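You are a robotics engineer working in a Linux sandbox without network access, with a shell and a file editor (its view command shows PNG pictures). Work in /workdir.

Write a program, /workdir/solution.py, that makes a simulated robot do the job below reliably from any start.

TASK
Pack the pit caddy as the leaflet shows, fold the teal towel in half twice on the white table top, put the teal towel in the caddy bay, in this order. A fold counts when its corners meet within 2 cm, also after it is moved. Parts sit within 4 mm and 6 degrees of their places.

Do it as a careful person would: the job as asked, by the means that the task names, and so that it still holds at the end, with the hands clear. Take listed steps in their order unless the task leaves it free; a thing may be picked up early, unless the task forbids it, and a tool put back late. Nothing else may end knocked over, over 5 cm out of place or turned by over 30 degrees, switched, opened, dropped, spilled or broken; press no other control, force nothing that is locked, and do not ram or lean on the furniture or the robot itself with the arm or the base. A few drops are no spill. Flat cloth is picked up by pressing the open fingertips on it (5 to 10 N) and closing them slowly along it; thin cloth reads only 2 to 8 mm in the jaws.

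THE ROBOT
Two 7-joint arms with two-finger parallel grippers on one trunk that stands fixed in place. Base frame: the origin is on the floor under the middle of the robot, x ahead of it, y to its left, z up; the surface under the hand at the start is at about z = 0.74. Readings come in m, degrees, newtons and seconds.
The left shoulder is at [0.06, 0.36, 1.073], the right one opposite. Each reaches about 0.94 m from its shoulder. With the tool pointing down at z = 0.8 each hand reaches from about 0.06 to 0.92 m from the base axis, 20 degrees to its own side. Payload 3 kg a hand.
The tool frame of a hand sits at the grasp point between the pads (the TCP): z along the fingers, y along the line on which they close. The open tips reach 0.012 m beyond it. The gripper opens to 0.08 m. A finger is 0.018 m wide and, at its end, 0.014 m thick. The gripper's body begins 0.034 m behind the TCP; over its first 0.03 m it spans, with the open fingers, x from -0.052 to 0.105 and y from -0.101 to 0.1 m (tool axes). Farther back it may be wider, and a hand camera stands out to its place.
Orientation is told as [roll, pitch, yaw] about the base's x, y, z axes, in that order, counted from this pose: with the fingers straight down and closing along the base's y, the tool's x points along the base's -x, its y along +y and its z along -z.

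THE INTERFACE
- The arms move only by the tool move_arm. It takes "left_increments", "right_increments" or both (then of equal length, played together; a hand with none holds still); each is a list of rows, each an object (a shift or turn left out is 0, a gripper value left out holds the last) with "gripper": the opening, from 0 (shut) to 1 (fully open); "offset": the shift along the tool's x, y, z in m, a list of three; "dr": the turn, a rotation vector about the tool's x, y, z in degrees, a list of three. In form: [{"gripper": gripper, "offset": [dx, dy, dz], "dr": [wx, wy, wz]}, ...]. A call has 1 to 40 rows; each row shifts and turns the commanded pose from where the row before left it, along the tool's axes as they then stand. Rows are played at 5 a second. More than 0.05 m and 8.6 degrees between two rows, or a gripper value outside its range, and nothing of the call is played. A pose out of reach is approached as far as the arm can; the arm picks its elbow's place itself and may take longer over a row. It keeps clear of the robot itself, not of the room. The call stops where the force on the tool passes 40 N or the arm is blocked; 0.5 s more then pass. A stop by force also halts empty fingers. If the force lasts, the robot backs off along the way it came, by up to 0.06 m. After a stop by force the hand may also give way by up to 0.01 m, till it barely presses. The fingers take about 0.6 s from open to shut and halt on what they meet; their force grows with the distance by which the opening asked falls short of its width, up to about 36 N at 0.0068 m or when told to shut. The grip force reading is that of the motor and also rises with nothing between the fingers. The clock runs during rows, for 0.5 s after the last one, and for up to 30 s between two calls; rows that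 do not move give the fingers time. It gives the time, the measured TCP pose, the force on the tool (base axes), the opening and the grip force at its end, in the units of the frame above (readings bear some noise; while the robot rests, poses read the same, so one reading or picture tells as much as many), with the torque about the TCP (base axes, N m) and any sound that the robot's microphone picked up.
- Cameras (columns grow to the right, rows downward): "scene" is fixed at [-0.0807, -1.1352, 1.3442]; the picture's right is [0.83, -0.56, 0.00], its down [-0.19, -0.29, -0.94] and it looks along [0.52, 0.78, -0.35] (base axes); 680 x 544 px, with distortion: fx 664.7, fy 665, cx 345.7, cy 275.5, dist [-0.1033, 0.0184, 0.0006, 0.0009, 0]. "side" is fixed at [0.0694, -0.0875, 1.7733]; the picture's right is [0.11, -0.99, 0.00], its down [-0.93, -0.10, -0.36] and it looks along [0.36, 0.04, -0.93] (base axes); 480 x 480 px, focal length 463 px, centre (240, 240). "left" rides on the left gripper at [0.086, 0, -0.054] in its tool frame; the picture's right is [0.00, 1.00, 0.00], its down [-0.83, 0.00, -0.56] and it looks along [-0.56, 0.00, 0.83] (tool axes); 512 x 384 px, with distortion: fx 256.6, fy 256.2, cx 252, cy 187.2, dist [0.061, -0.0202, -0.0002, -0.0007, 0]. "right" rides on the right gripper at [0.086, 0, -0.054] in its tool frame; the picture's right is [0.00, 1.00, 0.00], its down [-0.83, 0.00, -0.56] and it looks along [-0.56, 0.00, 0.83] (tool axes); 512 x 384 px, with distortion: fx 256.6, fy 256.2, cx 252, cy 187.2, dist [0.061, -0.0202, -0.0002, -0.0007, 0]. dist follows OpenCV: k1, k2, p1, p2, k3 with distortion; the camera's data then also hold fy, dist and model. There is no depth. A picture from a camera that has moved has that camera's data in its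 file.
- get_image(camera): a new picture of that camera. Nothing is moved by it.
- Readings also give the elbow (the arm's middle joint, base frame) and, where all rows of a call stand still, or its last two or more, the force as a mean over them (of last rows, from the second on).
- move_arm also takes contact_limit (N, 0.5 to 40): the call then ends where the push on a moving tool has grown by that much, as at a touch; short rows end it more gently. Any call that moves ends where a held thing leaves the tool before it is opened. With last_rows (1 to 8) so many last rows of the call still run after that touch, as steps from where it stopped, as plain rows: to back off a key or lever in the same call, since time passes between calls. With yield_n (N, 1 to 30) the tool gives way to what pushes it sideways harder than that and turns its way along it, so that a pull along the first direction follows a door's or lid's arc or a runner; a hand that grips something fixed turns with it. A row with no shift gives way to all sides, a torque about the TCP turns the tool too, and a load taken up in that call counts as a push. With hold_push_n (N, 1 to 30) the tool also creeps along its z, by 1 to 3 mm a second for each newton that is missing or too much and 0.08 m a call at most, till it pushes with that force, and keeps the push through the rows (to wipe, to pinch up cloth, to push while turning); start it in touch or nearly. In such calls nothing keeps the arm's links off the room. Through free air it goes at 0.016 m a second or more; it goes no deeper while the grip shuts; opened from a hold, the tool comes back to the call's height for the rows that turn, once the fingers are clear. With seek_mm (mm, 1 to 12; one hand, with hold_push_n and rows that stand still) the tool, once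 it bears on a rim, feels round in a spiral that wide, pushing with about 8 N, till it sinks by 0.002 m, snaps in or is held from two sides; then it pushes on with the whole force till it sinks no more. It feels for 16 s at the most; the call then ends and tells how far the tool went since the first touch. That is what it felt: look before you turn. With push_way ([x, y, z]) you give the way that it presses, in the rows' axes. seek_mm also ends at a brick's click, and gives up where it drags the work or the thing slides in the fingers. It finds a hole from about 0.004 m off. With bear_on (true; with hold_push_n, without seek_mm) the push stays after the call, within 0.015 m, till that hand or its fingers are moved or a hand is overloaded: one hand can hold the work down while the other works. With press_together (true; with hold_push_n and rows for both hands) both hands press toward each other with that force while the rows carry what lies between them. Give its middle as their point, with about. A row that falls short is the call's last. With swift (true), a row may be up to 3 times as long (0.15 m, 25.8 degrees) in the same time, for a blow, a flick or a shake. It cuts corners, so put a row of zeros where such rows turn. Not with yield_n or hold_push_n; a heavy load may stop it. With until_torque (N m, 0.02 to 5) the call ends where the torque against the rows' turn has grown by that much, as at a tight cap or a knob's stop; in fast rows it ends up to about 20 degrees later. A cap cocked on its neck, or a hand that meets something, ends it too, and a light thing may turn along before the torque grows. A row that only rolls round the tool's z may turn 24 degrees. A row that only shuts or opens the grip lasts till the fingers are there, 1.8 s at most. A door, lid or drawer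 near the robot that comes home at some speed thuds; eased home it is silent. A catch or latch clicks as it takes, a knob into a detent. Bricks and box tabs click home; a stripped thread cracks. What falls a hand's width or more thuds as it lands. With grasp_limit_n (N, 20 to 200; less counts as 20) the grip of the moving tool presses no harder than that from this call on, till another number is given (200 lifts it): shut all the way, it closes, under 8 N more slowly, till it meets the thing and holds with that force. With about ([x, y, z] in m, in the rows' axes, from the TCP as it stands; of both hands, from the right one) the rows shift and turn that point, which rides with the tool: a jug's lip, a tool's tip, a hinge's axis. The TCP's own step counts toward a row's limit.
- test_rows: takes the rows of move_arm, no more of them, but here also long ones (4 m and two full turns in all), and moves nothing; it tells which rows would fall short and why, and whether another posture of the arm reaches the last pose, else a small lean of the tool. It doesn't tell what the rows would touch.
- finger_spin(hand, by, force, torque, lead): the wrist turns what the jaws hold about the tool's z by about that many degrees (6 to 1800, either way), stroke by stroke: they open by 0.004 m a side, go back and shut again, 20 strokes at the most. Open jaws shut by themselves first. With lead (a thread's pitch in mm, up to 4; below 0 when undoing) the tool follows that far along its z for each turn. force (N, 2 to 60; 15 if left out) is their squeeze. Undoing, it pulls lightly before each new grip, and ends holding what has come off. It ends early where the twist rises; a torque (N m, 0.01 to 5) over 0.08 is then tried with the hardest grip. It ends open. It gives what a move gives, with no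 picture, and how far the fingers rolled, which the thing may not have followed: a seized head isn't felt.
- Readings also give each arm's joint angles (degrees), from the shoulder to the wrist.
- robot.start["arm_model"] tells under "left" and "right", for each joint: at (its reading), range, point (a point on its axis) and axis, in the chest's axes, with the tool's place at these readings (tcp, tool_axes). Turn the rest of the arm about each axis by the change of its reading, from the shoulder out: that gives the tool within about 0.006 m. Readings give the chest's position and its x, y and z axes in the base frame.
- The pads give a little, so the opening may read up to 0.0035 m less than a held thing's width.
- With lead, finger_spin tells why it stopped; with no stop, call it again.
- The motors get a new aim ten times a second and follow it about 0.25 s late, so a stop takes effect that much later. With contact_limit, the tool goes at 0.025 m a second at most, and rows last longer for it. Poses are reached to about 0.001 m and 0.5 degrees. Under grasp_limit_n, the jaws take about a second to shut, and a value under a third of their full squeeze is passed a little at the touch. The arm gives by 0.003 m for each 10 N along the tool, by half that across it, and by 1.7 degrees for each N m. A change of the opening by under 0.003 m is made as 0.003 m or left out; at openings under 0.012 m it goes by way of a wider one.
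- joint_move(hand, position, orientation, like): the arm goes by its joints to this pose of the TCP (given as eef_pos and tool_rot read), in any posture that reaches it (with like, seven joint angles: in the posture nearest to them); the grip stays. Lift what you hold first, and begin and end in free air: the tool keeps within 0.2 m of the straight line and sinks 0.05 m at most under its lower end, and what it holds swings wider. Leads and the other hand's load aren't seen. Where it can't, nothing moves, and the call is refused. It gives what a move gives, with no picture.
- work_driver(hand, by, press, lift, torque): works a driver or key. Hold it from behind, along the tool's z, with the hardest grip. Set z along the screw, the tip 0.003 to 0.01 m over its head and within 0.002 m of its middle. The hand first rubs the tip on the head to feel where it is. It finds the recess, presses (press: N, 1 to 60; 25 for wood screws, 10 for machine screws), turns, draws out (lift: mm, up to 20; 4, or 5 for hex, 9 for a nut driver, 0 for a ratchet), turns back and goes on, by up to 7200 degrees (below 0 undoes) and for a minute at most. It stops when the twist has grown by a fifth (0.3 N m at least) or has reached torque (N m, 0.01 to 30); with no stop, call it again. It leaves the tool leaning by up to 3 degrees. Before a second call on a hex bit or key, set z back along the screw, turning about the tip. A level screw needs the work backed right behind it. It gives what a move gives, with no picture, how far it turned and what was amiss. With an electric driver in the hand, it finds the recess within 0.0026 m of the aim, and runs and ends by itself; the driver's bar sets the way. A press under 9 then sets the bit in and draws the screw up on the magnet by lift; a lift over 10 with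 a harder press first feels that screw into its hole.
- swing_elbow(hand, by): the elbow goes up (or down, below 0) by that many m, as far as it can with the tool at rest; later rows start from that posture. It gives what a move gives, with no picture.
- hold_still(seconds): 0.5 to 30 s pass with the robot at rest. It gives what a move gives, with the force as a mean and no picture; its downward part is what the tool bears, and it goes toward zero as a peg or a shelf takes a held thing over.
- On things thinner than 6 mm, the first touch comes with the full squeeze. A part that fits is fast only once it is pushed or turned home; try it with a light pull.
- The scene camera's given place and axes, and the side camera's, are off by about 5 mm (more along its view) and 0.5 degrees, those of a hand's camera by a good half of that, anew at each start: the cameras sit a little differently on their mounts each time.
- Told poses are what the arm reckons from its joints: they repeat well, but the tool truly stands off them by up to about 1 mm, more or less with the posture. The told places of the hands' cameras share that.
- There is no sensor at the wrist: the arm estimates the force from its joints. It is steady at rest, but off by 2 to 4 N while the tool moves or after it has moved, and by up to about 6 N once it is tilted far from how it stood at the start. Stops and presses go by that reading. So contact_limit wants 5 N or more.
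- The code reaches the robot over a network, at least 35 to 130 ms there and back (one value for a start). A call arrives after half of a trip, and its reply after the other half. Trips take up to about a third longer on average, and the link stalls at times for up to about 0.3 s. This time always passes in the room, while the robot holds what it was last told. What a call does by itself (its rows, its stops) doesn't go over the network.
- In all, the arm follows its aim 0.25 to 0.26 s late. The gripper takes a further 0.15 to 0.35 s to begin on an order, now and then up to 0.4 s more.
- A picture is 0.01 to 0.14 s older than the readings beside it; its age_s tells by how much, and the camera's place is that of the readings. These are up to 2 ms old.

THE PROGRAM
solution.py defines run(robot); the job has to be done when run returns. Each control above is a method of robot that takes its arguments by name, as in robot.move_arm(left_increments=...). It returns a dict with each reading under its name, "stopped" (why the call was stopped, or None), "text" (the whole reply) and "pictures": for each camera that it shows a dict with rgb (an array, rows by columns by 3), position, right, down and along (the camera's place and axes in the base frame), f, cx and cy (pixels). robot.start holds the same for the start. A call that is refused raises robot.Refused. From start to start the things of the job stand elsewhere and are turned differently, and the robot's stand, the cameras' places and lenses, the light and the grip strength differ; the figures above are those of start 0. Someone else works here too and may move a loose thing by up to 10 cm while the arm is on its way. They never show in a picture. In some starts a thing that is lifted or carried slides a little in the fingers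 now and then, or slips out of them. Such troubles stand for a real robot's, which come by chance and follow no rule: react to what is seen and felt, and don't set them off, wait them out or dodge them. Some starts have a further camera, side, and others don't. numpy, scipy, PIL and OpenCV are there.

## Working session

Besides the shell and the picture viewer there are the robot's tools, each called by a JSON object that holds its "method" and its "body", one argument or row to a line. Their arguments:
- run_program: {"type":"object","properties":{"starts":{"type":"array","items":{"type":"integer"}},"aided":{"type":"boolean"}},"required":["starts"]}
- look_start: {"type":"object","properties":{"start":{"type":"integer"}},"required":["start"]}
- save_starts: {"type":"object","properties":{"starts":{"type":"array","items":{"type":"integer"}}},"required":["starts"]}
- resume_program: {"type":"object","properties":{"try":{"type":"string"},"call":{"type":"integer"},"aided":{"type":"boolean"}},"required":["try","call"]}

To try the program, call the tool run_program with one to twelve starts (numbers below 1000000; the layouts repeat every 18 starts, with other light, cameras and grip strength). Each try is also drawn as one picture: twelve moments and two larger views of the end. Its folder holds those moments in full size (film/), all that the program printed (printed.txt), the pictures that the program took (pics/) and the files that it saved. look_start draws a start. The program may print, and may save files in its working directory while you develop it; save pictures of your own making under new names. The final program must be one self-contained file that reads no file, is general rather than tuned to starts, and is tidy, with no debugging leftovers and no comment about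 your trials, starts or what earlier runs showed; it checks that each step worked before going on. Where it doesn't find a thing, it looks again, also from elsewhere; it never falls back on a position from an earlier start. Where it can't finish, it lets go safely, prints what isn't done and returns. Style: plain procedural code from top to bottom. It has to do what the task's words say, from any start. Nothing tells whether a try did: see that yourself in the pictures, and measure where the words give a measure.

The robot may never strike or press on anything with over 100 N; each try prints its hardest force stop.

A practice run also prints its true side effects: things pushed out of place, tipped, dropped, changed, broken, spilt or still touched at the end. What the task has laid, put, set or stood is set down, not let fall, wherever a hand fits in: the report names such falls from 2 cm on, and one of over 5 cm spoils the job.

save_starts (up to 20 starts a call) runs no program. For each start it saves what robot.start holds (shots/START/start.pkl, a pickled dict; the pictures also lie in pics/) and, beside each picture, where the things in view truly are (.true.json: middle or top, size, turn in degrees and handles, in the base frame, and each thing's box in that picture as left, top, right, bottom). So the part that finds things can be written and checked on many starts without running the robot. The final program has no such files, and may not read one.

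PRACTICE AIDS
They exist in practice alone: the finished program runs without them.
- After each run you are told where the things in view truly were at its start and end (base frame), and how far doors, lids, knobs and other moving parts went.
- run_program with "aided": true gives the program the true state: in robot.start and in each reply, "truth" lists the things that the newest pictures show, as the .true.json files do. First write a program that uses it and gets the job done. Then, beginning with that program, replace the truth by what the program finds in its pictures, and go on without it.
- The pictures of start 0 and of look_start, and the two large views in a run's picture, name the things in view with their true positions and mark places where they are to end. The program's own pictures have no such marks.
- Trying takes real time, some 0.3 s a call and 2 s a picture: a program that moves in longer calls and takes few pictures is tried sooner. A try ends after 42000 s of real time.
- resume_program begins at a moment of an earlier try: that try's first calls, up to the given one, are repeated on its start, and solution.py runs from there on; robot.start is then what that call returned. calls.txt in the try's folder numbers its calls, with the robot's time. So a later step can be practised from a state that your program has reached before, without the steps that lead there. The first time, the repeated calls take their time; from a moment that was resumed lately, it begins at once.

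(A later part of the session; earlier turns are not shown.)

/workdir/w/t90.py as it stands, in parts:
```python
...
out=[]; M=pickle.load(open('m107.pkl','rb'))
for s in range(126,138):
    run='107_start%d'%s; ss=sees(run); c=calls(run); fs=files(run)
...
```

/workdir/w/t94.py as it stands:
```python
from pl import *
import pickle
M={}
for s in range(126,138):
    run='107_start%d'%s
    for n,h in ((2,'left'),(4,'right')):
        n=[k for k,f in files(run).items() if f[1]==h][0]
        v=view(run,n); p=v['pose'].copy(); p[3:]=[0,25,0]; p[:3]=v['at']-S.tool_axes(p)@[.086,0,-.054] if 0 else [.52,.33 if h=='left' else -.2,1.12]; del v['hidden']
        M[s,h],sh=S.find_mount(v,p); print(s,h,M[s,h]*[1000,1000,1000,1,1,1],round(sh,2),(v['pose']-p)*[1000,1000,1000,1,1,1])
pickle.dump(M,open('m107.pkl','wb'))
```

```bash
cd /workdir && cat src/i_towel.py
```

```text
# ---------------------------------------------------------------- handling the towel

NIP_OPENING, NIP_PUSH, FINGERTIP = 0.045, 5.5, np.array([0.018, 0.014, 0.012])
FLAP = 0.038  # A hem is scooped up with one fingertip beside it and the other one this far in.
NIP_PITCHES = (-15, 12)
STROKE_ROLL = 1.2  # A stroking hand leans by this much, so that its outer finger only skims the cloth.
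MOST_ASKEW = 105  # The line between the hands may turn this far before the arms cross.


def fingertips_down(spot, yaw, pitch):
    """The poses at which the lowest line of the fingertips lies on the table, midway over the spot."""
    spot, yaw, pitch = np.asarray(spot, float), np.asarray(yaw, float), np.asarray(pitch, float)
    edge, (cos, sin) = np.sign(pitch) * FINGERTIP[0] / 2, np.moveaxis(direction(pitch), -1, 0)
    place = spot - direction(yaw) * (edge * cos - FINGERTIP[2] * sin)[..., None]
    height = state["table"] + FINGERTIP[2] * cos + edge * sin
    return np.stack(np.broadcast_arrays(place[..., 0], place[..., 1], height, 0.0, pitch, yaw), -1)


def abreast(goals, starts=None):
    """Ways to the goals on which two hands swing round each other, so that neither crosses the other's place."""
    ways = {hand: segment((starts or state["aim"])[hand], goal, 5) for hand, goal in goals.items()}
    if len(goals) == 2:
        middles, gaps = (ways["left"] + ways["right"])[:, :2] / 2, (ways["left"] - ways["right"])[[0, -1], :2]
        halves = direction(90 + segment(*wrap(heading(gaps) - 90), 5)) * segment(*length(gaps), 5)[:, None] / 2
        for hand in goals:
            ways[hand][:, :2] = middles + SIDE[hand] * halves
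    return {hand: way[1:] for hand, way in ways.items()}


def corner_nips(hand, corner, facing):
    """Poses for pinching a corner, with the hand facing about that way.

    A flat corner is scooped up from outside. Where the cloth lies in folds, the fingers close across
    the tip, so that they catch nothing else.
    """
    if corner["flat"]:
        closings = heading(corner["inward"]) + np.array([-44, 0, 44]) * (1 if corner["square"] else 0.6)
        spots = corner["tip"] + 0.017 * corner["inward"] + direction(closings) * (FLAP - NIP_OPENING / 2 - 0.012)
    else:
        closings = heading(corner["inward"]) + np.array([65, 90, 115])
        spots = np.tile(corner["tip"] + 0.026 * corner["inward"], (3, 1))
    yaws = wrist_yaw(hand, spots, facing + wrap(closings - 90 - facing, 180))[0]
    return np.vstack([fingertips_down(spots, yaws, pitch) for pitch in NIP_PITCHES])


def cramped(hand, spots):
    """From 0 to 1, how near these spots are to the shoulder, where the arm presses less gently."""
    return ramp(length(spots[..., :2] - SHOULDERS[hand][:2]), 0.53, 0.35)


def can_nip(hand, pose):
    return pose[0] > state["front"] + 0.03 and length(pose[:2] - SHOULDERS[hand][:2]) > 0.34


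def make_way(robot, hands):
    """Takes the other hand to its resting place if only one is to work."""
    if len(hands) == 1:
        hop(robot, {OTHER[hand]: rest_pose(OTHER[hand]) for hand in hands}, opening=0.08)


def free_hands(poses, cloud, opening=NIP_OPENING, margin=0.012):
    return all(clearance(raised(pose, 0.003), opening, cloud) > margin for pose in poses)


def nip(robot, poses, inward=None):
    """Presses the open fingertips on the cloth, pinches it up and takes them off the table.

    Given the way from a hem into the cloth, the inner finger stays put and the outer one goes the whole way.
    """
    def rise(by):
        move(robot, {hand: [raised(state["aim"][hand], by)] for hand in poses})

    def rows(hand):
        width = state["width"][hand]
        count = int(np.ceil(width / 0.005 - 0.1))
        slide = 0 if inward is None else np.sign(tool_axes(poses[hand])[:2, 1] @ inward) * width / count / 2
        closing = [{"gripper": float(opening / 0.08), "offset": [0, float(slide), 0]}
                   for opening in np.linspace(width, 0, count + 1)[1:]]
        return [{}] * 3 + closing + [{}]

    if move(robot, {hand: [raised(pose, 0.03)] for hand, pose in poses.items()}, step=0.03):
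        return False
    trust_readings(*poses)
    if move(robot, {hand: [raised(pose, 0.005)] for hand, pose in poses.items()}, contact_limit=8) == "out of reach":
        return False
    down = unit(sum(-UP @ tool_axes(pose) for pose in poses.values()))
    reply = robot.move_arm(**{hand + "_increments": rows(hand) for hand in poses},
                           hold_push_n=NIP_PUSH, push_way=down.tolist(), grasp_limit_n=200)
    note(reply, exact=poses)
    if reply["stopped"]:
        rise(0.002)
        note(robot.move_arm(**{hand + "_increments": [{"gripper": 0.0}] for hand in poses}))
    rise(0.006)
    return all(map(has_cloth, poses))


def has_cloth(hand, layers=1):
    """Whether at least so many layers of cloth lie between the fingers."""
    return {1: 0.0007, 3: 0.00255, 4: 0.003}[layers] < state["width"][hand] < 0.03


def leave_cloth(robot, hands, opening=0.06):
    if hands:
        note(robot.move_arm(**{hand + "_increments": [{"gripper": opening / 0.08}] for hand in hands}))
        move(robot, {hand: [raised(state["aim"][hand], 0.06)] for hand in hands}, step=0.02)


def take_cloth(robot, poses, scoops):
    """Pinches the cloth with each hand at its pose; lets go again unless all of them get hold of it.

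    A scooped hem that reads thick is only wedged between the fingers, and is taken anew.
    """
    for hand, pose in poses.items():
        for thickest in (0.007 if hand in scoops else 1, 1, 1):
            if nip(robot, {hand: pose}) and state["width"][hand] < thickest:
                break
            leave_cloth(robot, [hand], NIP_OPENING)
        else:
            leave_cloth(robot, list(poses))
            return False
    return True


def pair_merit(outline, first, second):
    """How much it promises to lift the towel by these two points of its outline.

    The ends of a side are best, those of a long one once the towel is fairly open. The ends of a
    diagonal lead nowhere, and neither does the same span over and over, unless it is a whole long side.
    """
    gap = length(second - first)
    beside = (outline - first) @ left_of(unit(second - first))
    is_side = ramp(min(beside.max(), -beside.min()), 0.06, 0.015) * ramp(gap, 0.42, 0.395)
    diagonal = ramp(gap / length(outline[::5, None] - outline[::5]).max(), 0.85, 1)
    is_long = ramp(gap, 0.3, 0.365)
    repeats = sum(abs(gap - old) < 0.04 for old in state["spans"][-3:]) * (gap < TOWEL_LONG - 0.025)
    promise = is_side * (1 - 0.8 * diagonal) * (1 + 1.5 * is_long * ramp(area_of(outline), 0.06, 0.08))
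    return (0.01 + 0.29 * ramp(area_of(outline), 0.09, 0.07) + promise) * 0.45 ** repeats * ramp(gap, 0.06, 0.2)


def inner_spots(outline):
    spots = lattice(*map(span, outline.min(axis=0), outline.max(axis=0), (0.025, 0.025)))
    return spots[[cv2.pointPolygonTest(np.float32(outline), spot, True) > 0.006 for spot in spots.tolist()]]


def ground_at(spot):
    """How far over the table cloth lies here."""
    return CADDY_FLOOR * (np.abs(caddy_spots(spot)) < CADDY_HALF).all()


def plan_lift(robot, outline, corners):
    """Chooses two corners to lift the towel by, or else one, or else any spot; returns each hand's corner and pose.

    A little chance is mixed in, so that a choice that leads nowhere isn't made over and over.
    """
    plans, cloud = [], obstacles()
    corners = [(corner, corner["score"] * state["dice"].uniform(0.75, 1.25)) for corner in corners[:7]]
    for (left, left_score), (right, right_score) in permutations(corners, 2):
        gap = left["tip"] - right["tip"]
        if length(gap) > 0.17 and abs(wrap(heading(gap) - 90)) < MOST_ASKEW:
            facings, picks = {"left": heading(-gap), "right": heading(gap)}, dict(zip(HANDS, (left, right)))
            poses = {hand: corner_nips(hand, picks[hand], facings[hand])[order]
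                     for hand, order in zip(HANDS, lattice(range(6), range(6)).T)}
            loads = effort({hand: np.stack([poses[hand], raised(poses[hand], 0.12)], 1) for hand in HANDS}, apart=0.12)
            square = sum(direction(2 * (poses[hand][:, 5] - facings[hand]))[:, 0] for hand in HANDS)
            ease = (0.66 + 0.17 * square) * (1 - 0.2 * sum(cramped(hand, poses[hand]) for hand in HANDS))
            merits = left_score * right_score * pair_merit(outline, left["tip"], right["tip"]) * ease
            plans += [(merits[k], loads[k], picks, {hand: poses[hand][k] for hand in HANDS}) for k in range(len(loads))]
    for hand, (corner, score), facing in product(HANDS, corners, (-90, 90)):
        plans += [(0.012 * score, effort({hand: np.array([pose, raised(pose, 0.12)])}), {hand: corner}, {hand: pose})
                  for pose in corner_nips(hand, corner, facing)]
    for hand, spot, yaw, pitch in product(HANDS, inner_spots(outline), (-90, 0, 90), NIP_PITCHES):
        pose = raised(fingertips_down(spot, state["caddy"][2] + yaw, pitch), ground_at(spot))
        plans.append((1e-7 / length(spot - corners[0][0]["tip"]), effort({hand: pose[None]}), {}, {hand: pose}))
    tests = Counter()
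    for _, load, picks, poses in sorted(plans, key=lambda plan: -plan[0] * (1 - 0.35 * plan[1])):
        handy = load < 1 and all(can_nip(hand, pose) for hand, pose in poses.items())
        sort = (bool(picks), *poses)
        if handy and tests[sort] < 12 and free_hands(poses.values(), cloud):
            tests[sort] += 1
            make_way(robot, poses)
            if can_approach(robot, poses):
                return picks, poses
    return {}, {}


def approach(poses, height=0.26):
    """The ways on which the hands, from high over the table, come to hover over these poses."""
    ways = abreast({hand: at_height(pose, height) for hand, pose in poses.items()})
    return {hand: np.array([*ways[hand], raised(pose, 0.12)]) for hand, pose in poses.items()}


def can_approach(robot, poses, height=0.26):
    ways = approach(poses, height)
    return effort(ways) < 1.15 and in_reach(robot, {hand: [*ways[hand], raised(poses[hand], 0.003)] for hand in poses})


# Hanging cloth is laid along a course: how far the hands have travelled, and how high the fingertips are.
# A frame tells where: the place at which the hands' middle ends, the heading square to the line between
# the hands, and the lead, which is 1 if they travel along that heading and -1 if against it.

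def travel(frames):
    return direction(frames[..., 2]) * frames[..., 3:]


def free_frames(headings, leads, depth, width):
    """The frames in which cloth of this size lands on the bare table, with a cost for lack of room."""
    x, y = state["walls"] - ROOM
    frames = lattice(span(x - 0.14, x + 0.31, 0.025), span(y - 0.66, y - 0.16, 0.025), headings, leads)
    rim = lattice(np.linspace(-depth, 0.04, 5), np.linspace(-width / 2, width / 2, 5))
    ahead = travel(frames)[:, None]
    room = room_at(frames[:, None, :2] + ahead * rim[:, :1] + left_of(ahead) * rim[:, 1:]).min(axis=1)
    return frames[room > 0.01], 4 * np.maximum(0.08 - room[room > 0.01], 0)


def lay_ways(frames, pitches, spacing, course):
    ahead, ways = travel(frames)[:, None], {}
    for hand, pitch in pitches.items():
        spots = (frames[:, None, :2] + ahead * (course[:, :1] - course[-1, 0])
                 + left_of(direction(frames[:, 2:3])) * SIDE[hand] * spacing / 2)
        yaw = wrist_yaw(hand, frames, frames[:, 2] - 90 * SIDE[hand])[0]
        ways[hand] = fingertips_down(spots, yaw[:, None], pitch) + course[:, 1:] * np.eye(6)[2]
        ways[hand][..., :2] = spots
    return ways


def rate_lays(frames, costs, hands, spacing, course, tilts=(NIP_PITCHES, NIP_PITCHES), apart=0.09):
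    """The frames that the arms can manage, each with its cost and the hands' ways."""
    lays = []
    for pitches in lattice(*tilts[:len(hands)]) if len(frames) else ():
        ways = lay_ways(frames, dict(zip(hands, pitches)), spacing, course)
        idle = {hand: np.broadcast_to(state["aim"][hand], (len(frames), len(course), 6)) for hand in HANDS}
        loads = effort({**idle, **ways}, apart)
        lays += [(costs[k] + max(loads[k], 0.3) - 0.002 * sum(pitches), frames[k],
                  {hand: ways[hand][k] for hand in ways}) for k in np.flatnonzero(loads < 1.1)]
    return lays


def reach_lay(robot, lays):
    """Takes the hanging cloth to the start of the best lay that is free and in reach; returns the ways on, or None."""
    cloud, tried = obstacles(), []
    for _, frame, ways in sorted(lays, key=lambda lay: lay[0])[:1500]:
        if len(tried) > 14 or any(length((frame - other) * [1, 1, 0.003, 1]) < 0.04 for other in tried):
            continue
        if all(free_hands(way[::-1], cloud) for way in ways.values()):
            tried.append(frame)
            lead_in = abreast({hand: way[0] for hand, way in ways.items()})
            here = {hand: state["aim"][hand][None] for hand in ways}
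            if (effort(lead_in) < max(effort(here), effort(ways), 0.95) + 0.2
                    and in_reach(robot, {hand: [*lead_in[hand], *way[1:]] for hand, way in ways.items()})):
                state.update(way=travel(frame), towel=frame[:2].copy())
                return None if move(robot, lead_in, step=0.02) else {hand: way[1:] for hand, way in ways.items()}
    return None


def give_up(robot):
    """Lowers whatever cloth the hands hold to the table and leaves it there."""
    hands = [hand for hand in HANDS if has_cloth(hand)]
    for height in np.arange(0.03, SAFE_HEIGHT, 0.03) if hands else ():
        lowered = {hand: [at_height(state["aim"][hand], height)] for hand in hands}
        if all(free_hands(way, obstacles()) for way in lowered.values()):
            move(robot, lowered, step=0.02)
            state["towel"] = np.mean([state["aim"][hand][:2] for hand in hands], axis=0)
            break
    leave_cloth(robot, hands)
    state.update(folds=0, way=np.zeros(2))


def lift(robot, hands, height):
    """Lifts the cloth gently; False if a hand has lost it."""
    move(robot, {hand: [at_height(state["aim"][hand], height)] for hand in hands}, step=0.018)
    return all(has_cloth(hand) for hand in hands)


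def pull_taut(robot, widest):
    """Moves the hands apart till the cloth between them is straight; returns their distance."""
    def apart(by, **options):
        way = np.r_[unit((state["aim"]["left"] - state["aim"]["right"])[:2]), 0, 0, 0, 0]
        move(robot, {hand: [state["aim"][hand] + way * SIDE[hand] * by / 2] for hand in HANDS}, **options)

    def spacing():
        return length((state["pose"]["left"] - state["pose"]["right"])[:2])

    apart(widest - spacing(), step=0.0035, contact_limit=5)
    apart(-0.008)
    return spacing()


def hang_out(robot, hands):
    """Holds the towel up over the middle of the free table; returns the hands that still have it and their distance."""
    if not lift(robot, hands, 0.2 if len(hands) == 2 else 0.36):
        return go_on_alone(robot, hands)
    gap = length((state["aim"]["left"] - state["aim"]["right"])[:2])
    half, height = (gap / 2 - 0.005, 0.4) if len(hands) == 2 else (0.05, 0.48)
    middle = np.array([0.48, state["walls"][1] - ROOM[1] - 0.42, state["table"] + height, 0, -15, 0])
    move(robot, abreast({hand: middle + SIDE[hand] * np.array([0, half, 0, 0, 0, -90]) for hand in hands}), step=0.03)
    spacing = pull_taut(robot, 0.46) if len(hands) == 2 and all(map(has_cloth, hands)) else 0.0
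    return (hands, spacing) if all(map(has_cloth, hands)) else go_on_alone(robot, hands)


def go_on_alone(robot, hands):
    """Takes a hand that has lost the towel out of the way, and hangs the towel from the other one."""
    for hand in filter(has_cloth, hands):
        make_way(robot, [hand])
        return hang_out(robot, [hand])
    return [], 0.0


def lift_towel(robot, outline, corners):
    """Lifts the towel by two corners, or else by one, and lets it hang.

    Returns the hands that hold it, their distance, and to which side of them the hem hangs out:
    from -2 to 2, with 1 for each flat corner whose flap points ahead.
    """
    picks, poses = plan_lift(robot, outline, corners)
    scoops, state["folds"] = [hand for hand in picks if picks[hand]["flat"]], 0
    if not poses or move(robot, approach(poses), opening=NIP_OPENING) or not take_cloth(robot, poses, scoops):
        return [], 0.0, 0.0
    if len(picks) == 2:
        state["spans"].append(length(picks["left"]["tip"] - picks["right"]["tip"]))
    hands, spacing = hang_out(robot, list(poses))
    flaps = [-SIDE[hand] * np.sign(picks[hand]["inward"] @ direction(poses[hand][5] + 90))
             * (1 if hand in scoops else 0.5) for hand in hands if picks]
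    return hands, spacing, sum(flaps)


def pair_effort(first, second):
    """How hard it would be to pinch cloth at both of these places at once; from about 1 on it can't be done."""
    things, efforts = cKDTree(obstacles()), []
    for spots, pitches in product(((first, second), (second, first)), lattice(NIP_PITCHES, NIP_PITCHES)):
        poses = {hand: fingertips_down(spot, wrist_yaw(hand, spot, heading(other - spot))[0], pitch)[:, None]
                 for hand, spot, other, pitch in zip(HANDS, spots, spots[::-1], pitches)}
        askew = np.abs(wrap(heading(spots[0] - spots[1]) - 90))
        troubles = [effort(poses, apart=0.11), (askew - 65) / (MOST_ASKEW - 65)]
        for hand, spot in zip(HANDS, spots):
            room = things.query(arm_points(hand, poses[hand])[:, 0, -3:], distance_upper_bound=0.1)[0].min(axis=1)
            troubles += [(0.1 - room) / 0.05, (0.07 - room_at(spot)) / 0.05, cramped(hand, spot)]
        efforts.append(np.max(troubles, axis=0) + 0.004 * sum(pitches - NIP_PITCHES[0]))
    return np.min(efforts, axis=0)


def flat_lays(hands, spacing, flaps, hang, share):
    """The ways of laying the hanging towel out, rated also by how well it can be taken next.

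    Its lower end meets the table at a slant, so that it trails and isn't folded under.
    """
    release = 0.012 if abs(flaps) == 2 else 0.03
    course = np.array([[0, hang + 0.03], [0.08, hang - 0.02], [(hang + 0.05) * share, release]])
    headings = np.arange(-60, 61, 10) if spacing else np.arange(-180, 180, 15)
    frames, costs = free_frames(headings, [-1, 1], course[-1, 0] - 0.03, max(spacing + 0.05, 0.2))
    lays = rate_lays(frames, costs + 0.3 * flaps ** 2 * (frames[:, 3] * flaps < 0), hands, spacing, course)
    frames = np.reshape([frame for _, frame, _ in lays], (-1, 4))
    held, back, aside = frames[:, :2], -hang * travel(frames), spacing / 2 * left_of(travel(frames))
    if spacing > TOWEL_SHORT:
        middle, end = (pair_effort(held + part * back + aside, held + part * back - aside) for part in (0.45, 1))
        later = np.maximum(middle, (middle + end) / 2)
    else:
        later = np.min([pair_effort(held + side * aside, held + side * aside + back) for side in (-1, 1)], axis=0)
    slack = (1 - share) * (14 if spacing > TOWEL_SHORT else 3)
    return [(cost + slack + 2 * max(load, 0.3), *rest) for (cost, *rest), load in zip(lays, later)]


def lay_flat(robot, hands, spacing, flaps):
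    """Lays the hanging towel out on the table, at its full length if there is room."""
    hang = np.interp(spacing, [0, 0.1, 0.24, 0.35], [0.42, 0.36, 0.36, 0.24 if abs(flaps) == 2 else 0.255])
    for shares in ((1.0, 0.85), (0.6,)):
        ways = reach_lay(robot, [lay for share in shares for lay in flat_lays(hands, spacing, flaps, hang, share)])
        if ways and not move(robot, ways, step=0.014):
            state["towel"] -= state["way"] * hang / 2
            return leave_cloth(robot, hands)
    give_up(robot)


def stroke(robot, hand, pose, outward):
    """Presses the shut fingertips on the cloth and opens them: one holds it down, the other skims outward over it."""
    side = float(np.sign(tool_axes(pose)[:2, 1] @ outward))
    pose = pose + [0, 0, 0, STROKE_ROLL * side, 0, 0]
    if hop(robot, {hand: raised(pose, 0.16)}, opening=0) or go(robot, hand, raised(pose, 0.025), step=0.03):
        return
    trust_readings(hand)
    go(robot, hand, raised(pose, 0.006), contact_limit=8)
    skim = [{"gripper": part, "offset": [0, side * 0.04 / 9, 0]} for part in np.linspace(0, 1, 10)[1:].tolist()]
    note(robot.move_arm(**{hand + "_increments": [{}] * 4 + skim + [{}]}, hold_push_n=5,
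                        push_way=(-UP @ tool_axes(pose)).tolist()), exact=[hand])
    go(robot, hand, raised(state["aim"][hand], 0.16))


def smooth_corner(robot, tip, outward, reach):
    """Strokes a corner flat from so far inside it, if a hand gets there."""
    plans, cloud = [], obstacles()
    for hand, askew, back, side, pitch in product(HANDS, (0, -30, 30), (0, 0.02), (-90, 90), (0, -8, 8)):
        way = direction(heading(outward) + askew)
        spot = tip - 0.01 * outward - (reach + back - 0.01) * way
        pose = raised(fingertips_down(spot, wrist_yaw(hand, spot, heading(way) + side)[0], pitch), ground_at(spot))
        poses = np.array([pose, pose + np.r_[0.04 * way, 0, 0, 0, 0]])
        load = effort({hand: poses})
        if load < 1.3 and can_nip(hand, pose):
            cost = max(load, 0.5) + 0.4 * cramped(hand, spot) + 0.02 * abs(pitch) + 0.007 * abs(askew) + 12 * back
            plans.append((cost + 0.0005 * abs(pose[5] - state["aim"][hand][5]), hand, poses, way))
    for _, hand, (pose, end), way in sorted(plans, key=lambda plan: plan[0]):
        if free_hands([pose], cloud, 0, 0.004) and free_hands([end], cloud, 0.08, 0.004):
            make_way(robot, [hand])
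            if in_reach(robot, {hand: [raised(pose, 0.16), raised(pose, 0.003), raised(end, 0.003)]}):
                return stroke(robot, hand, pose, way)
```

```bash
cd /workdir/w && sed -e 's/range(126,138)/range(138,148)/; s/107/108/g' t94.py > t96.py && time python3 t96.py && sed -e 's/range(126,138)/range(138,148)/; s/107/108/g; s/t90.pkl/t97.pkl/' t90.py > t97.py && time python3 t97.py
```

```text
138 left [ 0.957 -3.687 -2.741  0.     0.     0.604] 0.91 [-0.221 -0.785  0.544 -0.147 -0.443  0.158]
138 right [-3.562  1.587  3.104  0.     0.     0.013] 0.99 [ 1.195 -0.05   1.357 -0.013 -0.251 -0.142]
139 left [1.502 1.634 3.519 0.    0.    0.04 ] 0.9 [-0.809 -0.193  1.317  0.127 -0.519  0.091]
139 right [ 0.302 -2.085 -0.62   0.     0.    -0.148] 0.97 [ 0.524  0.086  0.842  0.121 -0.339 -0.133]
140 left [ 2.166  2.917 -0.028  0.     0.     0.162] 0.98 [-0.874 -0.808  0.212  0.085 -0.205  0.008]
140 right [ 0.475 -0.157 -0.8    0.     0.     0.12 ] 0.99 [-0.031  1.548  0.441  0.17  -0.235  0.193]
141 left [ 2.435 -1.026 -2.371  0.     0.    -0.564] 0.88 [-0.621 -0.589  0.344 -0.122 -0.444 -0.279]
141 right [2.452 0.223 0.232 0.    0.    0.427] 1.0 [ 0.82  -0.443  0.474  0.15  -0.268  0.123]
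142 left [-0.867  1.321  7.265  0.     0.    -0.036] 0.9 [-0.684 -1.168  0.536  0.054 -0.333 -0.014]
142 right [-1.8    2.005  0.508  0.     0.     0.147] 1.0 [ 1.697  0.401  0.329 -0.113 -0.119  0.002]
143 left [-2.427  0.346  0.654  0.     0.    -0.071] 0.81 [-0.039 -0.258  0.835 -0.067 -0.229 -0.206]
143 right [ 0.863 -1.194  1.066  0.     0.    -0.355] 0.98 [ 1.653 -1.209  0.626 -0.058 -0.426 -0.259]
144 left [ 0.827 -0.527 -4.227  0.     0.    -0.269] 0.88 [-1.083  0.289  1.008 -0.269 -0.2   -0.372]
144 right [-0.323 -0.492 -3.253  0.     0.    -0.052] 0.8 [ 1.515  0.102 -0.089  0.112  0.004 -0.106]
145 left [-0.302  2.49   4.507  0.     0.    -0.173] 0.83 [-0.427 -0.707  0.809 -0.232 -0.304 -0.195]
145 right [-0.868 -0.011 -1.933  0.     0.    -0.391] 0.82 [ 0.666  0.765  0.074  0.309 -0.165 -0.029]
146 left [2.174 2.643 0.083 0.    0.    0.329] 0.92 [ 0.023 -1.318  0.772 -0.176 -0.473 -0.055]
146 right [-4.926 -1.534  0.064  0.     0.     0.208] 1.0 [ 0.666  0.406  0.773 -0.    -0.165  0.112]
147 left [-1.23   1.208  1.332  0.     0.     0.235] 0.9 [-1.41   0.251  1.119  0.012 -0.315 -0.06 ]
147 right [-3.286 -1.339 -3.377  0.     0.     0.093] 0.9 [ 1.171  1.006  0.211 -0.    -0.101  0.112]
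138 1270 h 0.064 shade 0.024 0.017 rise 14.5 lack 2.9 [ 0.432 -0.158] [197. 139. 201. 137.]
138 1290 h 0.065 shade 0.024 0.018 rise 13.0 lack 1.8 [ 0.44  -0.168] [196. 139. 199. 138.]
138 1314 h 0.065 shade 0.027 0.016 rise 19.0 lack 0.7 [0.427 0.133] [203. 140. 203. 139.]
139 819 h 0.360 shade 0.100 0.093 rise 0.0 lack 2.6 [ 0.495 -0.046] [218. 155. 172. 142.]
139 1419 h 0.066 shade 0.026 0.022 rise 13.5 lack 3.5 [ 0.492 -0.116] [200. 146. 199. 138.]
139 2600 h 0.066 shade 0.029 0.024 rise 12.0 lack 7.4 [ 0.345 -0.125] [201. 146. 198. 138.]
139 2623 h 0.065 shade 0.027 0.021 rise 17.0 lack 5.6 [0.335 0.18 ] [204. 148. 201. 138.]
140 977 h 0.065 shade 0.038 0.046 rise 16.5 lack 4.6 [0.411 0.025] [200. 138. 201. 136.]
140 998 h 0.066 shade 0.032 0.030 rise 15.0 lack 0.6 [ 0.399 -0.001] [200. 139. 199. 138.]
140 1019 h 0.065 shade 0.029 0.041 rise 12.5 lack 1.3 [ 0.382 -0.036] [203. 148. 200. 139.]
140 1042 h 0.066 shade 0.028 0.029 rise 23.0 lack 3.6 [0.375 0.33 ] [203. 142. 203. 138.]
140 1398 h 0.065 shade 0.039 0.026 rise 7.0 lack 5.5 [0.53 0.03] [205. 138. 199. 137.]
140 1419 h 0.066 shade 0.044 0.022 rise 9.5 lack 3.4 [0.516 0.327] [206. 141. 201. 138.]
141 967 h 0.065 shade 0.023 0.030 rise 16.5 lack 1.2 [ 0.488 -0.114] [199. 138. 201. 138.]
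141 987 h 0.065 shade 0.023 0.027 rise 14.5 lack 1.7 [ 0.497 -0.128] [198. 137. 200. 138.]
141 1007 h 0.065 shade 0.024 0.023 rise 13.5 lack 1.6 [ 0.507 -0.141] [197. 138. 201. 138.]
141 1248 h 0.065 shade 0.028 0.023 rise 10.0 lack 6.9 [ 0.493 -0.108] [200. 139. 200. 138.]
141 1269 h 0.066 shade 0.031 0.018 rise 13.0 lack 5.2 [0.478 0.183] [203. 142. 203. 138.]
142 1053 h 0.065 shade 0.168 0.022 rise 13.5 lack 3.0 [ 0.381 -0.021] [200. 137. 199. 138.]
142 1077 h 0.067 shade 0.034 0.025 rise 11.5 lack 12.8 [ 0.356 -0.058] [204. 144. 193. 139.]
142 1518 h 0.065 shade 0.031 0.022 rise 14.0 lack 4.0 [ 0.387 -0.023] [203. 139. 199. 138.]
142 1539 h 0.066 shade 0.029 0.036 rise 8.0 lack 5.7 [ 0.362 -0.058] [203. 138. 194. 137.]
142 1562 h 0.064 shade 0.013 0.019 rise 17.5 lack 3.5 [0.384 0.282] [203. 141. 203. 138.]
144 2046 h 0.065 shade 0.030 0.040 rise 14.0 lack 6.9 [ 0.319 -0.229] [199. 144. 198. 138.]
144 2065 h 0.064 shade 0.021 0.048 rise 10.5 lack 2.6 [ 0.315 -0.237] [200. 139. 198. 139.]
145 796 h 0.065 shade 0.039 0.049 rise 15.5 lack 4.8 [ 0.345 -0.214] [198. 143. 198. 136.]
145 815 h 0.066 shade 0.041 0.054 rise 14.5 lack 3.4 [ 0.338 -0.229] [197. 141. 195. 137.]
145 834 h 0.065 shade 0.046 0.058 rise 15.0 lack 3.2 [ 0.333 -0.24 ] [197. 140. 194. 137.]
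145 1212 h 0.066 shade 0.029 0.021 rise 13.5 lack 4.5 [ 0.481 -0.213] [199. 137. 201. 138.]
145 1232 h 0.065 shade 0.023 0.019 rise 9.5 lack 1.3 [ 0.492 -0.228] [196. 139. 200. 136.]
145 1255 h 0.065 shade 0.023 0.019 rise 15.5 lack 1.6 [0.479 0.089] [204. 144. 203. 138.]
146 1062 h 0.066 shade 0.044 0.030 rise 20.5 lack 6.9 [ 0.422 -0.158] [204. 134. 202. 139.]
146 1576 h 0.065 shade 0.027 0.041 rise 13.0 lack 10.2 [ 0.347 -0.18 ] [202. 137. 204. 138.]
147 591 h 0.066 shade 0.023 0.029 rise 9.0 lack 2.8 [0.374 0.074] [200. 141. 202. 136.]
147 614 h 0.065 shade 0.021 0.016 rise 14.0 lack 3.7 [0.336 0.379] [205. 140. 203. 139.]
real	0m4.503s
user	0m3.261s
sys	0m0.665s

real	0m8.140s
user	0m10.134s
sys	0m0.968s
```

View /workdir/w/a.png

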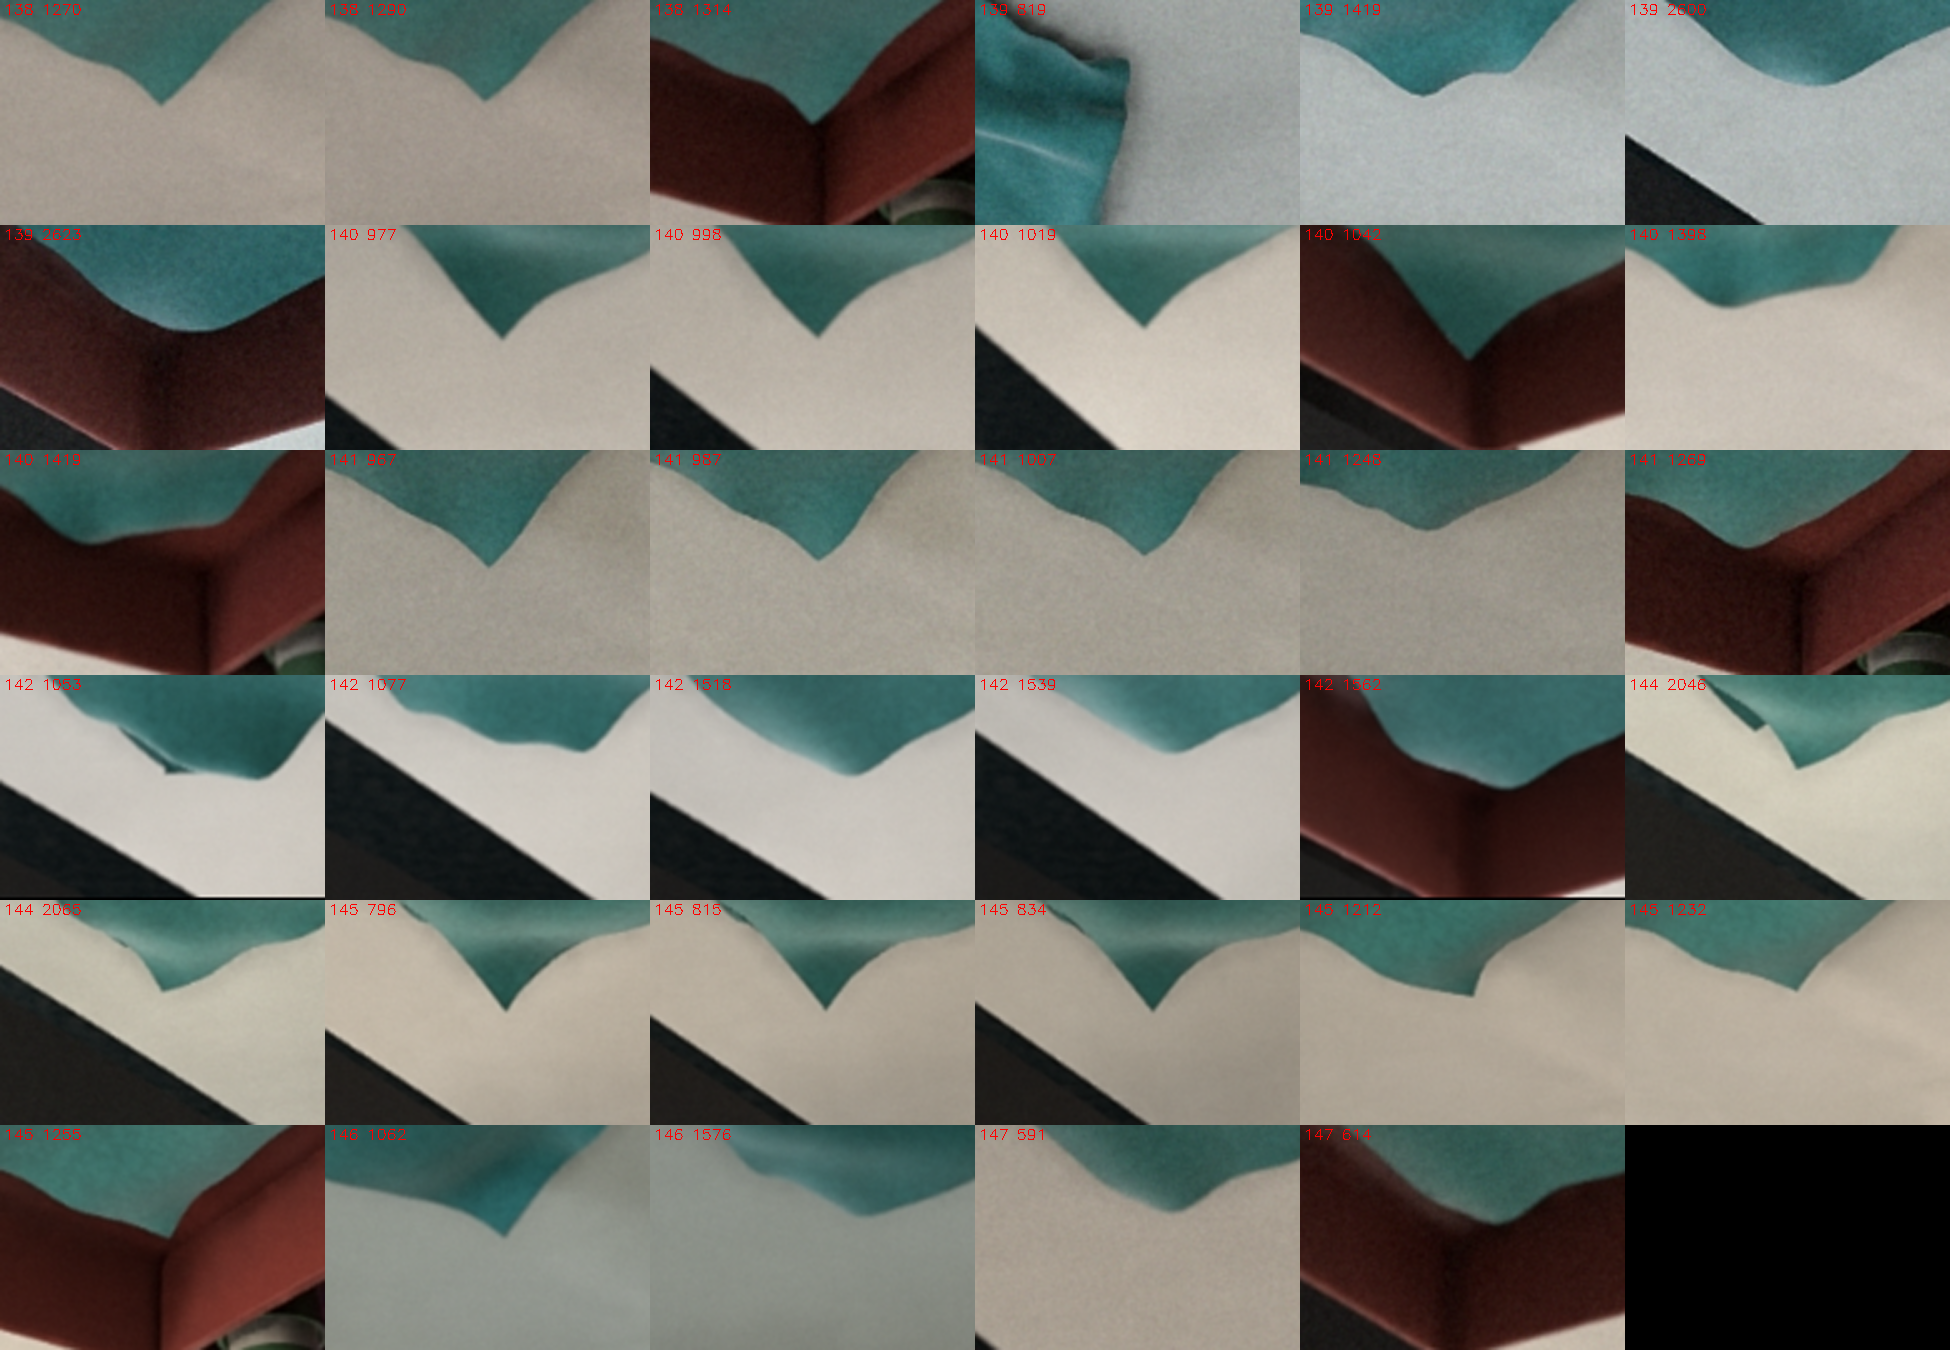

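```bash
cd /workdir/w && ls -t *.py | head -40 | tr '\n' ' '; ls /workdir /workdir/src; cat t86.py; head -c 2500 ../runs/105_start*0/printed.txt | head -40; for b in 101 102 103 104 105 106; do for d in ../runs/${b}_*; do echo -n "$(basename $d):$(tail -1 $d/calls.txt | awk '{print $2}') "; done; echo; done
```

```text
t97.py t96.py solution_108.py t43.py e108.py t95.py t90.py t94.py t93.py t86.py t92.py t91.py pl.py solution_107.py p44.py p43.py t89.py p42.py t88.py t81.py p41.py e6.py p40.py t87.py t85.py t84.py ik.py t82.py t83.py dev.py e5.py p20.py t80.py t79.py t78.py t77.py t76.py t75.py t74.py seq.py /workdir:
build.sh
ckpt
pics
runs
shots
solution.py
src
start0
w

/workdir/src:
a_base.py
b_cam.py
c_move.py
d_world.py
e_find.py
f_survey.py
g_pack.py
h_towel_see.py
i_towel.py
j_fold.py
y_run.py
import re,glob,numpy as np
def arr(s): return np.array([float(x) for x in re.findall(r'-?\d+\.?\d*(?:e-?\d+)?',s)])
rows=[]
for d in sorted(glob.glob('/workdir/runs/10[1-5]_*')):
    Ls=re.split(r'\n(?= *\d+ +\d+\.\d )',open(d+'/log.txt').read())
    for i,l in enumerate(Ls):
        if '> take_ridge' not in l: continue
        first=l.split()[4]; a=arr(l[l.index('['):]); loop,out=a[:2],a[2:4]
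        j=next((k for k in range(i,len(Ls)) if 'fold_across ->' in Ls[k]),len(Ls)); blk=Ls[i:j]
        tr=[b for b in Ls[:i] if ' TRUE ' in b][-1]; g=np.sort(arr(tr[tr.rindex('['):]))[:2]*1000
        rid=[b for b in blk if 'RIDGE' in b][0]; w=arr(rid.split()[5])[::1 if first=='left' else -1]*1000
        nips=sum(' nip ' in b for b in blk); retry=sum('set_jaws' in b for b in blk)
        rl=[b for b in blk if 'reach_lay' in b]; lay=''
        if rl and 'None' not in rl[0]:
            v=arr(rl[0][rl[0].index('}'):]); lay='way %3.0f L %.2f %.2f y%4.0f R %.2f %.2f'%(np.degrees(np.arctan2(v[1],v[0])),v[2],v[3],v[7],v[8],v[9])
        k=next((k for k in range(j,len(Ls)) if 'STOWED' in Ls[k] or '> lift_towel' in Ls[k]),len(Ls))
        gaps=' '.join(b.split()[3][0]+b.split()[4] for b in Ls[j:k] if ' GAP ' in b)
        rows.append((first,round(np.degrees(np.arctan2(out[1],out[0]))/30),loop[1],'%s %s loop %.2f %5.2f out %4.0f strip %2d %2d nips %d retry %d w %.1f %.1f %s | %s %s'%(d[-12:].strip('/').replace('start',''),first[0],*loop,np.degrees(np.arctan2(out[1],out[0])),*g,nips,retry,*w,lay,gaps or 'GIVEUP',Ls[k].split()[3] if k<len(Ls) and 'STOWED' in Ls[k] else '')))
for r in sorted(rows): print(r[-1])
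==> ../runs/105_start110/printed.txt <==
Not done: the towel could not be folded neatly and put in the bay
calls 1434 looks 190 filled 10

==> ../runs/105_start120/printed.txt <==
Not done: the towel could not be folded neatly and put in the bay
calls 1381 looks 183 filled 10
101_start62:4204.5 101_start63:3143.7 101_start64:2855.7 101_start65:2735.8 101_start66:2870.1 101_start67:3548.1 101_start68:3307.9 101_start69:3681.3 
102_start70:834.9 102_start71:2821.2 102_start72:907.6 102_start73:2546.3 102_start74:2968.3 102_start75:965.7 102_start76:2515.9 102_start77:2450.9 102_start78:1266.7 102_start79:1420.5 
103_start70:4556.9 103_start80:1662.8 103_start81:927.9 103_start82:4877.3 103_start83:1463.8 103_start84:3094.7 103_start85:3977.4 103_start86:1059.6 
104_start102:982.4 104_start83:1703.8 104_start87:3506.8 104_start88:2687.9 104_start89:1580.1 104_start90:1210.0 104_start91:2121.5 104_start92:1159.2 104_start93:2915.5 104_start95:2027.5 104_start97:2847.4 104_start99:2716.8 
105_start109:2255.2 105_start110:2208.4 105_start111:1104.6 105_start113:2179.1 105_start114:1810.8 105_start116:2200.3 105_start117:1185.7 105_start118:1083.6 105_start120:2220.0 105_start121:972.4 105_start122:1150.3 105_start124:2166.5 
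106_start14:96.9 106_start16:82.5 
```

```bash
cd /workdir && cat src/h_towel_see.py | sed -n 1,160p; sed -n 255,300p src/h_towel_see.py
```

```text
# ---------------------------------------------------------------- seeing the towel

TOWEL_LONG, TOWEL_SHORT = 0.389, 0.275
OUTLINE_GAP = 0.002
MOST_SHADE_STEP = 0.085


def plan_view(views, name, low, high, gap, height=0.002):
    """A layer as seen from above on a level: one map for each view, NaN where it doesn't show."""
    xs, ys = np.arange(low[0], high[0], gap), np.arange(low[1], high[1], gap)
    cells = lattice(xs, ys, [state["table"] + height])
    return np.array([sample(layer(view, name), project(view, cells)).reshape(len(xs), len(ys)) for view in views])


def towel_outline(views, low, high, gap=0.001, height=0.002):
    """The outline of the teal patch that the views agree on, counterclockwise; or None."""
    teal = np.nan_to_num(np.fmin.reduce(plan_view(views, "teal", low, high, gap, height)))
    teal = cv2.morphologyEx(cv2.GaussianBlur(teal, (0, 0), 0.8), cv2.MORPH_CLOSE, np.ones((5, 5), np.uint8))
    patches, _ = cv2.findContours(np.uint8(teal > 0.45), cv2.RETR_EXTERNAL, cv2.CHAIN_APPROX_NONE)
    patch = max(patches, key=cv2.contourArea, default=None)
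    if patch is None or cv2.contourArea(patch) * gap ** 2 < 0.001:
        return None
    line = ndimage.gaussian_filter1d(patch[:, 0, ::-1] * gap + np.asarray(low)[:2], 1.5, axis=0, mode="wrap")
    line = line[::int(np.sign(area_of(line)))]
    along = np.r_[0, np.cumsum(length(np.diff(line, axis=0)))]
    return np.c_[tuple(np.interp(np.arange(0, along[-1], OUTLINE_GAP), along, line[:, k]) for k in (0, 1))]


def area_of(outline):
    return np.sum(outline[:, 0] * np.roll(outline[:, 1], -1) - outline[:, 1] * np.roll(outline[:, 0], -1)) / 2


def left_of(way):
    return np.asarray(way)[..., ::-1] * [-1, 1]


def straight_run(points):
    """The line along which these points set out: a point on it, its way, and how far they keep to it."""
    for count in range(8, min(len(points), 30), 2):
        middle = points[2:count].mean(axis=0)
        way = unit((points[2:count] - middle).T @ np.arange(count - 2))
        if count > 8 and np.abs((points[2:count] - middle) @ left_of(way)).max() > 0.0015:
            break
        line = middle, way, count * OUTLINE_GAP
    return line


def flatness(views, tip, inward):
    """How evenly the cloth is shaded behind a corner, from 0 (in folds) to 1 (flat)."""
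    reach, aside = lattice(span(0.012, 0.065, 0.003), span(-25, 25, 5)).T
    points = np.c_[tip + reach[:, None] * direction(heading(inward) + aside), 0 * reach + state["table"] + 0.002]
    shades = [np.log(sample(cv2.GaussianBlur(layer(view, "bright"), (0, 0), 1), project(view, points)) + 0.001)
              for view in views]
    return ramp(np.mean([shade.std() for shade in shades if np.isfinite(shade).all()] or 1), 0.12, 0.06)


def corners_of(outline, views):
    """The outline's pointed places, each with the odds of its being a corner of the towel, the likeliest first."""
    tiny, sharp, pointed, wide = (wrap(heading(np.roll(outline, -reach, axis=0) - outline)
                                       - heading(outline - np.roll(outline, reach, axis=0)))
                                  for reach in (4, 8, 20, 40))
    ahead = (outline - outline.mean(axis=0)) @ state["way"]
    odds = np.exp(1.3 * ramp(tiny, 20, 70) + 1.4 * ramp(pointed, 30, 120) + 0.011 * wide
                  + 28 * area_of(outline) - 6 * ahead - 3.6) * np.where(ahead > 0.02, 0.05 ** bool(state["folds"]), 1)
    corners = []
    for index in np.flatnonzero((sharp > 25) & (sharp == ndimage.maximum_filter1d(sharp, 21, mode="wrap"))):
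        onward = np.roll(outline, -index, axis=0)
        (a, way_a, run_a), (b, way_b, run_b) = straight_run(onward), straight_run(np.roll(onward[::-1], 1, axis=0))
        angle = (heading(way_b) - heading(way_a)) % 360
        tip = a + way_a * np.linalg.lstsq(np.c_[way_a, -way_b], b - a, rcond=None)[0][0]
        inward = direction(heading(way_a) + angle / 2)
        square = (np.exp(-((angle - 92) / 18) ** 2) * ramp(length(outline - tip).min(), 0.008, 0.004)
                  * (0.4 + 0.3 * ramp(run_a, 0.016, 0.05) + 0.3 * ramp(run_b, 0.016, 0.05))) > 0.25
        if not square:
            tip, inward = onward[0], left_of(unit(onward[12] - onward[-12]))
        corners.append({"tip": tip, "inward": inward, "square": square, "score": odds[index] / (1 + odds[index]),
                        "flat": flatness(views, tip, inward) > 0.4 and state["folds"] < 2})
    return sorted(corners, key=lambda corner: -corner["score"])


def rectangle_of(outline):
    """The four corners of the outline's straight sides, counterclockwise from a long side; and its worst stray."""
    corners = cv2.boxPoints(cv2.minAreaRect(np.float32(outline))).astype(float)
    corners = corners[::int(np.sign(area_of(corners)))]
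    if length(corners[1] - corners[0]) < length(corners[2] - corners[1]):
        corners = np.roll(corners, 1, axis=0)
    for _ in range(3):
        normals = left_of(unit(np.roll(corners, -1, axis=0) - corners))
        off = dot(outline[:, None] - corners, normals)
        side = off.argmin(axis=1)
        lines = [cv2.fitLine(np.float32(outline[side == k] * 1000), cv2.DIST_HUBER, 0, 0.01, 0.01).ravel()
                 for k in range(4) if np.sum(side == k) > 5]
        if len(lines) < 4:
            break
        corners = np.array([a[2:] + a[:2] * np.linalg.lstsq(np.c_[a[:2], -b[:2]], b[2:] - a[2:], rcond=None)[0][0]
                            for a, b in zip(np.roll(lines, 1, axis=0), lines)], float) / 1000
    missing = length(outline[:, None] - corners).min(axis=0).max()
    return corners, max(np.abs(off.min(axis=1)).max(), missing * 0.7)


def free_hems(outline, way):
    """The long hems that lie straight at their full length, each as its two ends, counterclockwise.

    A side that was held may be folded in, so only the one that trailed along this way counts,
    unless the towel shows its full width. The corners themselves may be curled.
    """
    corners, hems = rectangle_of(outline)[0], []
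    for first, second in (corners[:2], corners[2:]):
        ahead = unit(second - first)
        along, depth = (outline - first) @ ahead, (outline - first) @ left_of(ahead)
        flanks = [along[(depth > 0.03) & (depth < 0.09) & (side * (along - TOWEL_LONG / 2) > 0)] for side in (-1, 1)]
        if min(map(len, flanks)) < 20 or max(map(np.ptp, flanks)) > 0.02:
            continue
        start, end = map(np.median, flanks)
        base = depth[(depth < 0.1) & (along > start + 0.045) & (along < end - 0.045)]
        tucked = TOWEL_SHORT - np.median(depth[depth > 0.16].tolist() or 0)
        if (abs(end - start - TOWEL_LONG) < 0.018 and len(base) and np.abs(base).max() < 0.013
                and -0.02 < tucked < (0.1 if left_of(ahead) @ way > 0.7 else 0.022)):
            hems.append(first + np.outer([start, end], ahead))
    return hems


def flat_hem(outline, lack):
    """A hem from which the towel lies flat to beyond its middle, with at most this much lacking at any corner."""
    way = state["way"]
    for hem in sorted(free_hems(outline, way), key=lambda ends: ends.sum(axis=0) @ way):
        ahead = unit(hem[1] - hem[0])
        along, depth = (outline - hem.mean(axis=0)) @ ahead, (outline - hem[0]) @ left_of(ahead)
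        flanks = np.abs(along[(depth > 0.02) & (depth < TOWEL_SHORT / 2 + 0.025)]) - length(hem[1] - hem[0]) / 2
        tucked = TOWEL_SHORT - np.median(depth[depth > 0.16])
        lacks = length(outline[:, None] - np.vstack([hem, tips_of(outline)[0]])).min(axis=0)
        if (flanks.min() > -0.024 and flanks.max() < 0.015 and lacks.max() < lack
                and tucked < (0.068 if left_of(ahead) @ way > 0.7 else 0.008)):
            return tuple(hem)
    return None


def hem_corners(outline, hem):
    """The hem's ends as corners to scoop it up by, moved a little along it to where it isn't curled."""
    ahead = unit(hem[1] - hem[0])
    along = (outline[np.abs((outline - hem[0]) @ left_of(ahead)) < 0.008] - hem[0]) @ ahead
    tips = hem[0] + np.outer(np.clip([along.min(), along.max()], 0, length(hem[1] - hem[0])), ahead)
    return [{"tip": tip, "inward": unit(left_of(ahead) + side * ahead), "square": True, "flat": True, "score": 2.0}
            for tip, end, side in zip(tips, hem, (1, -1)) if length(tip - end) < 0.016]


def tips_of(outline):
    """Where the sides of the spread towel meet, counterclockwise from a long side, and how much cloth lacks at each."""
    corners, tips = rectangle_of(outline)[0], []
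    for corner, *ends in zip(corners, np.roll(corners, 1, axis=0), np.roll(corners, -1, axis=0)):
        sides = unit(np.array(ends) - corner)
        spots = (outline - corner) @ np.linalg.pinv(sides)
        flanks = [spots[(np.abs(spots[:, 1 - k] - 0.045) < 0.02) & (spots[:, k] < 0.015), k] for k in (0, 1)]
        tips.append(corner + [np.median(flank.tolist() or 0) for flank in flanks] @ sides)
    tips = np.array(tips)
    short = np.tile([TOWEL_LONG, TOWEL_SHORT], 2) - 0.009 - length(np.roll(tips, -1, axis=0) - tips)
    return tips, np.max([length(outline[:, None] - tips).min(axis=0), short, np.roll(short, 1)], axis=0)

    return np.nan_to_num(sample(state["room"].T, (spots[..., :2] - work_area()[0]) / 0.01))


def stand_back(robot):
    """Takes the hands up and away from each other, and raises the elbows."""
    aims = state["aim"]
    apart = min(aims["left"][1] - aims["right"][1] - 0.34, 0)
    ways = {hand: [roomy(hand, np.r_[aims[hand][0], aims[hand][1] + share * apart * (hand == "right"),
                                     max(aims[hand][2], state["table"] + height), aims[hand][3:]])
                   for share, height in ((0.3, 0.16), (1, SAFE_HEIGHT))] for hand in HANDS}
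    if move(robot, ways):
        for hand in HANDS[::-1] * 2:
            go(robot, hand, ways[hand][1], step=0.02)
    for hand in HANDS:
        note(robot.swing_elbow(hand=hand, by=0.2))
    unwind(robot)


def see_towel(robot):
    """Looks at the towel from two sides; returns the views and its outline."""
    def vantage():
        return np.clip(state["towel"], [0.45, -0.4], [0.6, 0.15])

    for _ in range(3):
        stand_back(robot)
        x, y = vantage()
        poses = {hand: roomy(hand, [x - 0.09 * side, y + 0.145 * side, state["table"] + 0.36, 0, -3, -90 * side])
                 for hand, side in SIDE.items()}
        if move(robot, abreast(poses), opening=0.08):
            park(robot)
        views = [look(robot, hand) for hand in HANDS]
        outline = towel_outline(views, *work_area())
        if outline is None:
            chart_table(robot)
            continue
        state["towel"] = centre_of(outline)
        if abs(vantage()[1] - y) < max(0.26 - np.ptp(outline[:, 1]) / 2, 0.035):
            break
    if outline is None:
        raise Unfinished("the towel was not found, so it is not folded and not in the bay")
    return views, outline
```

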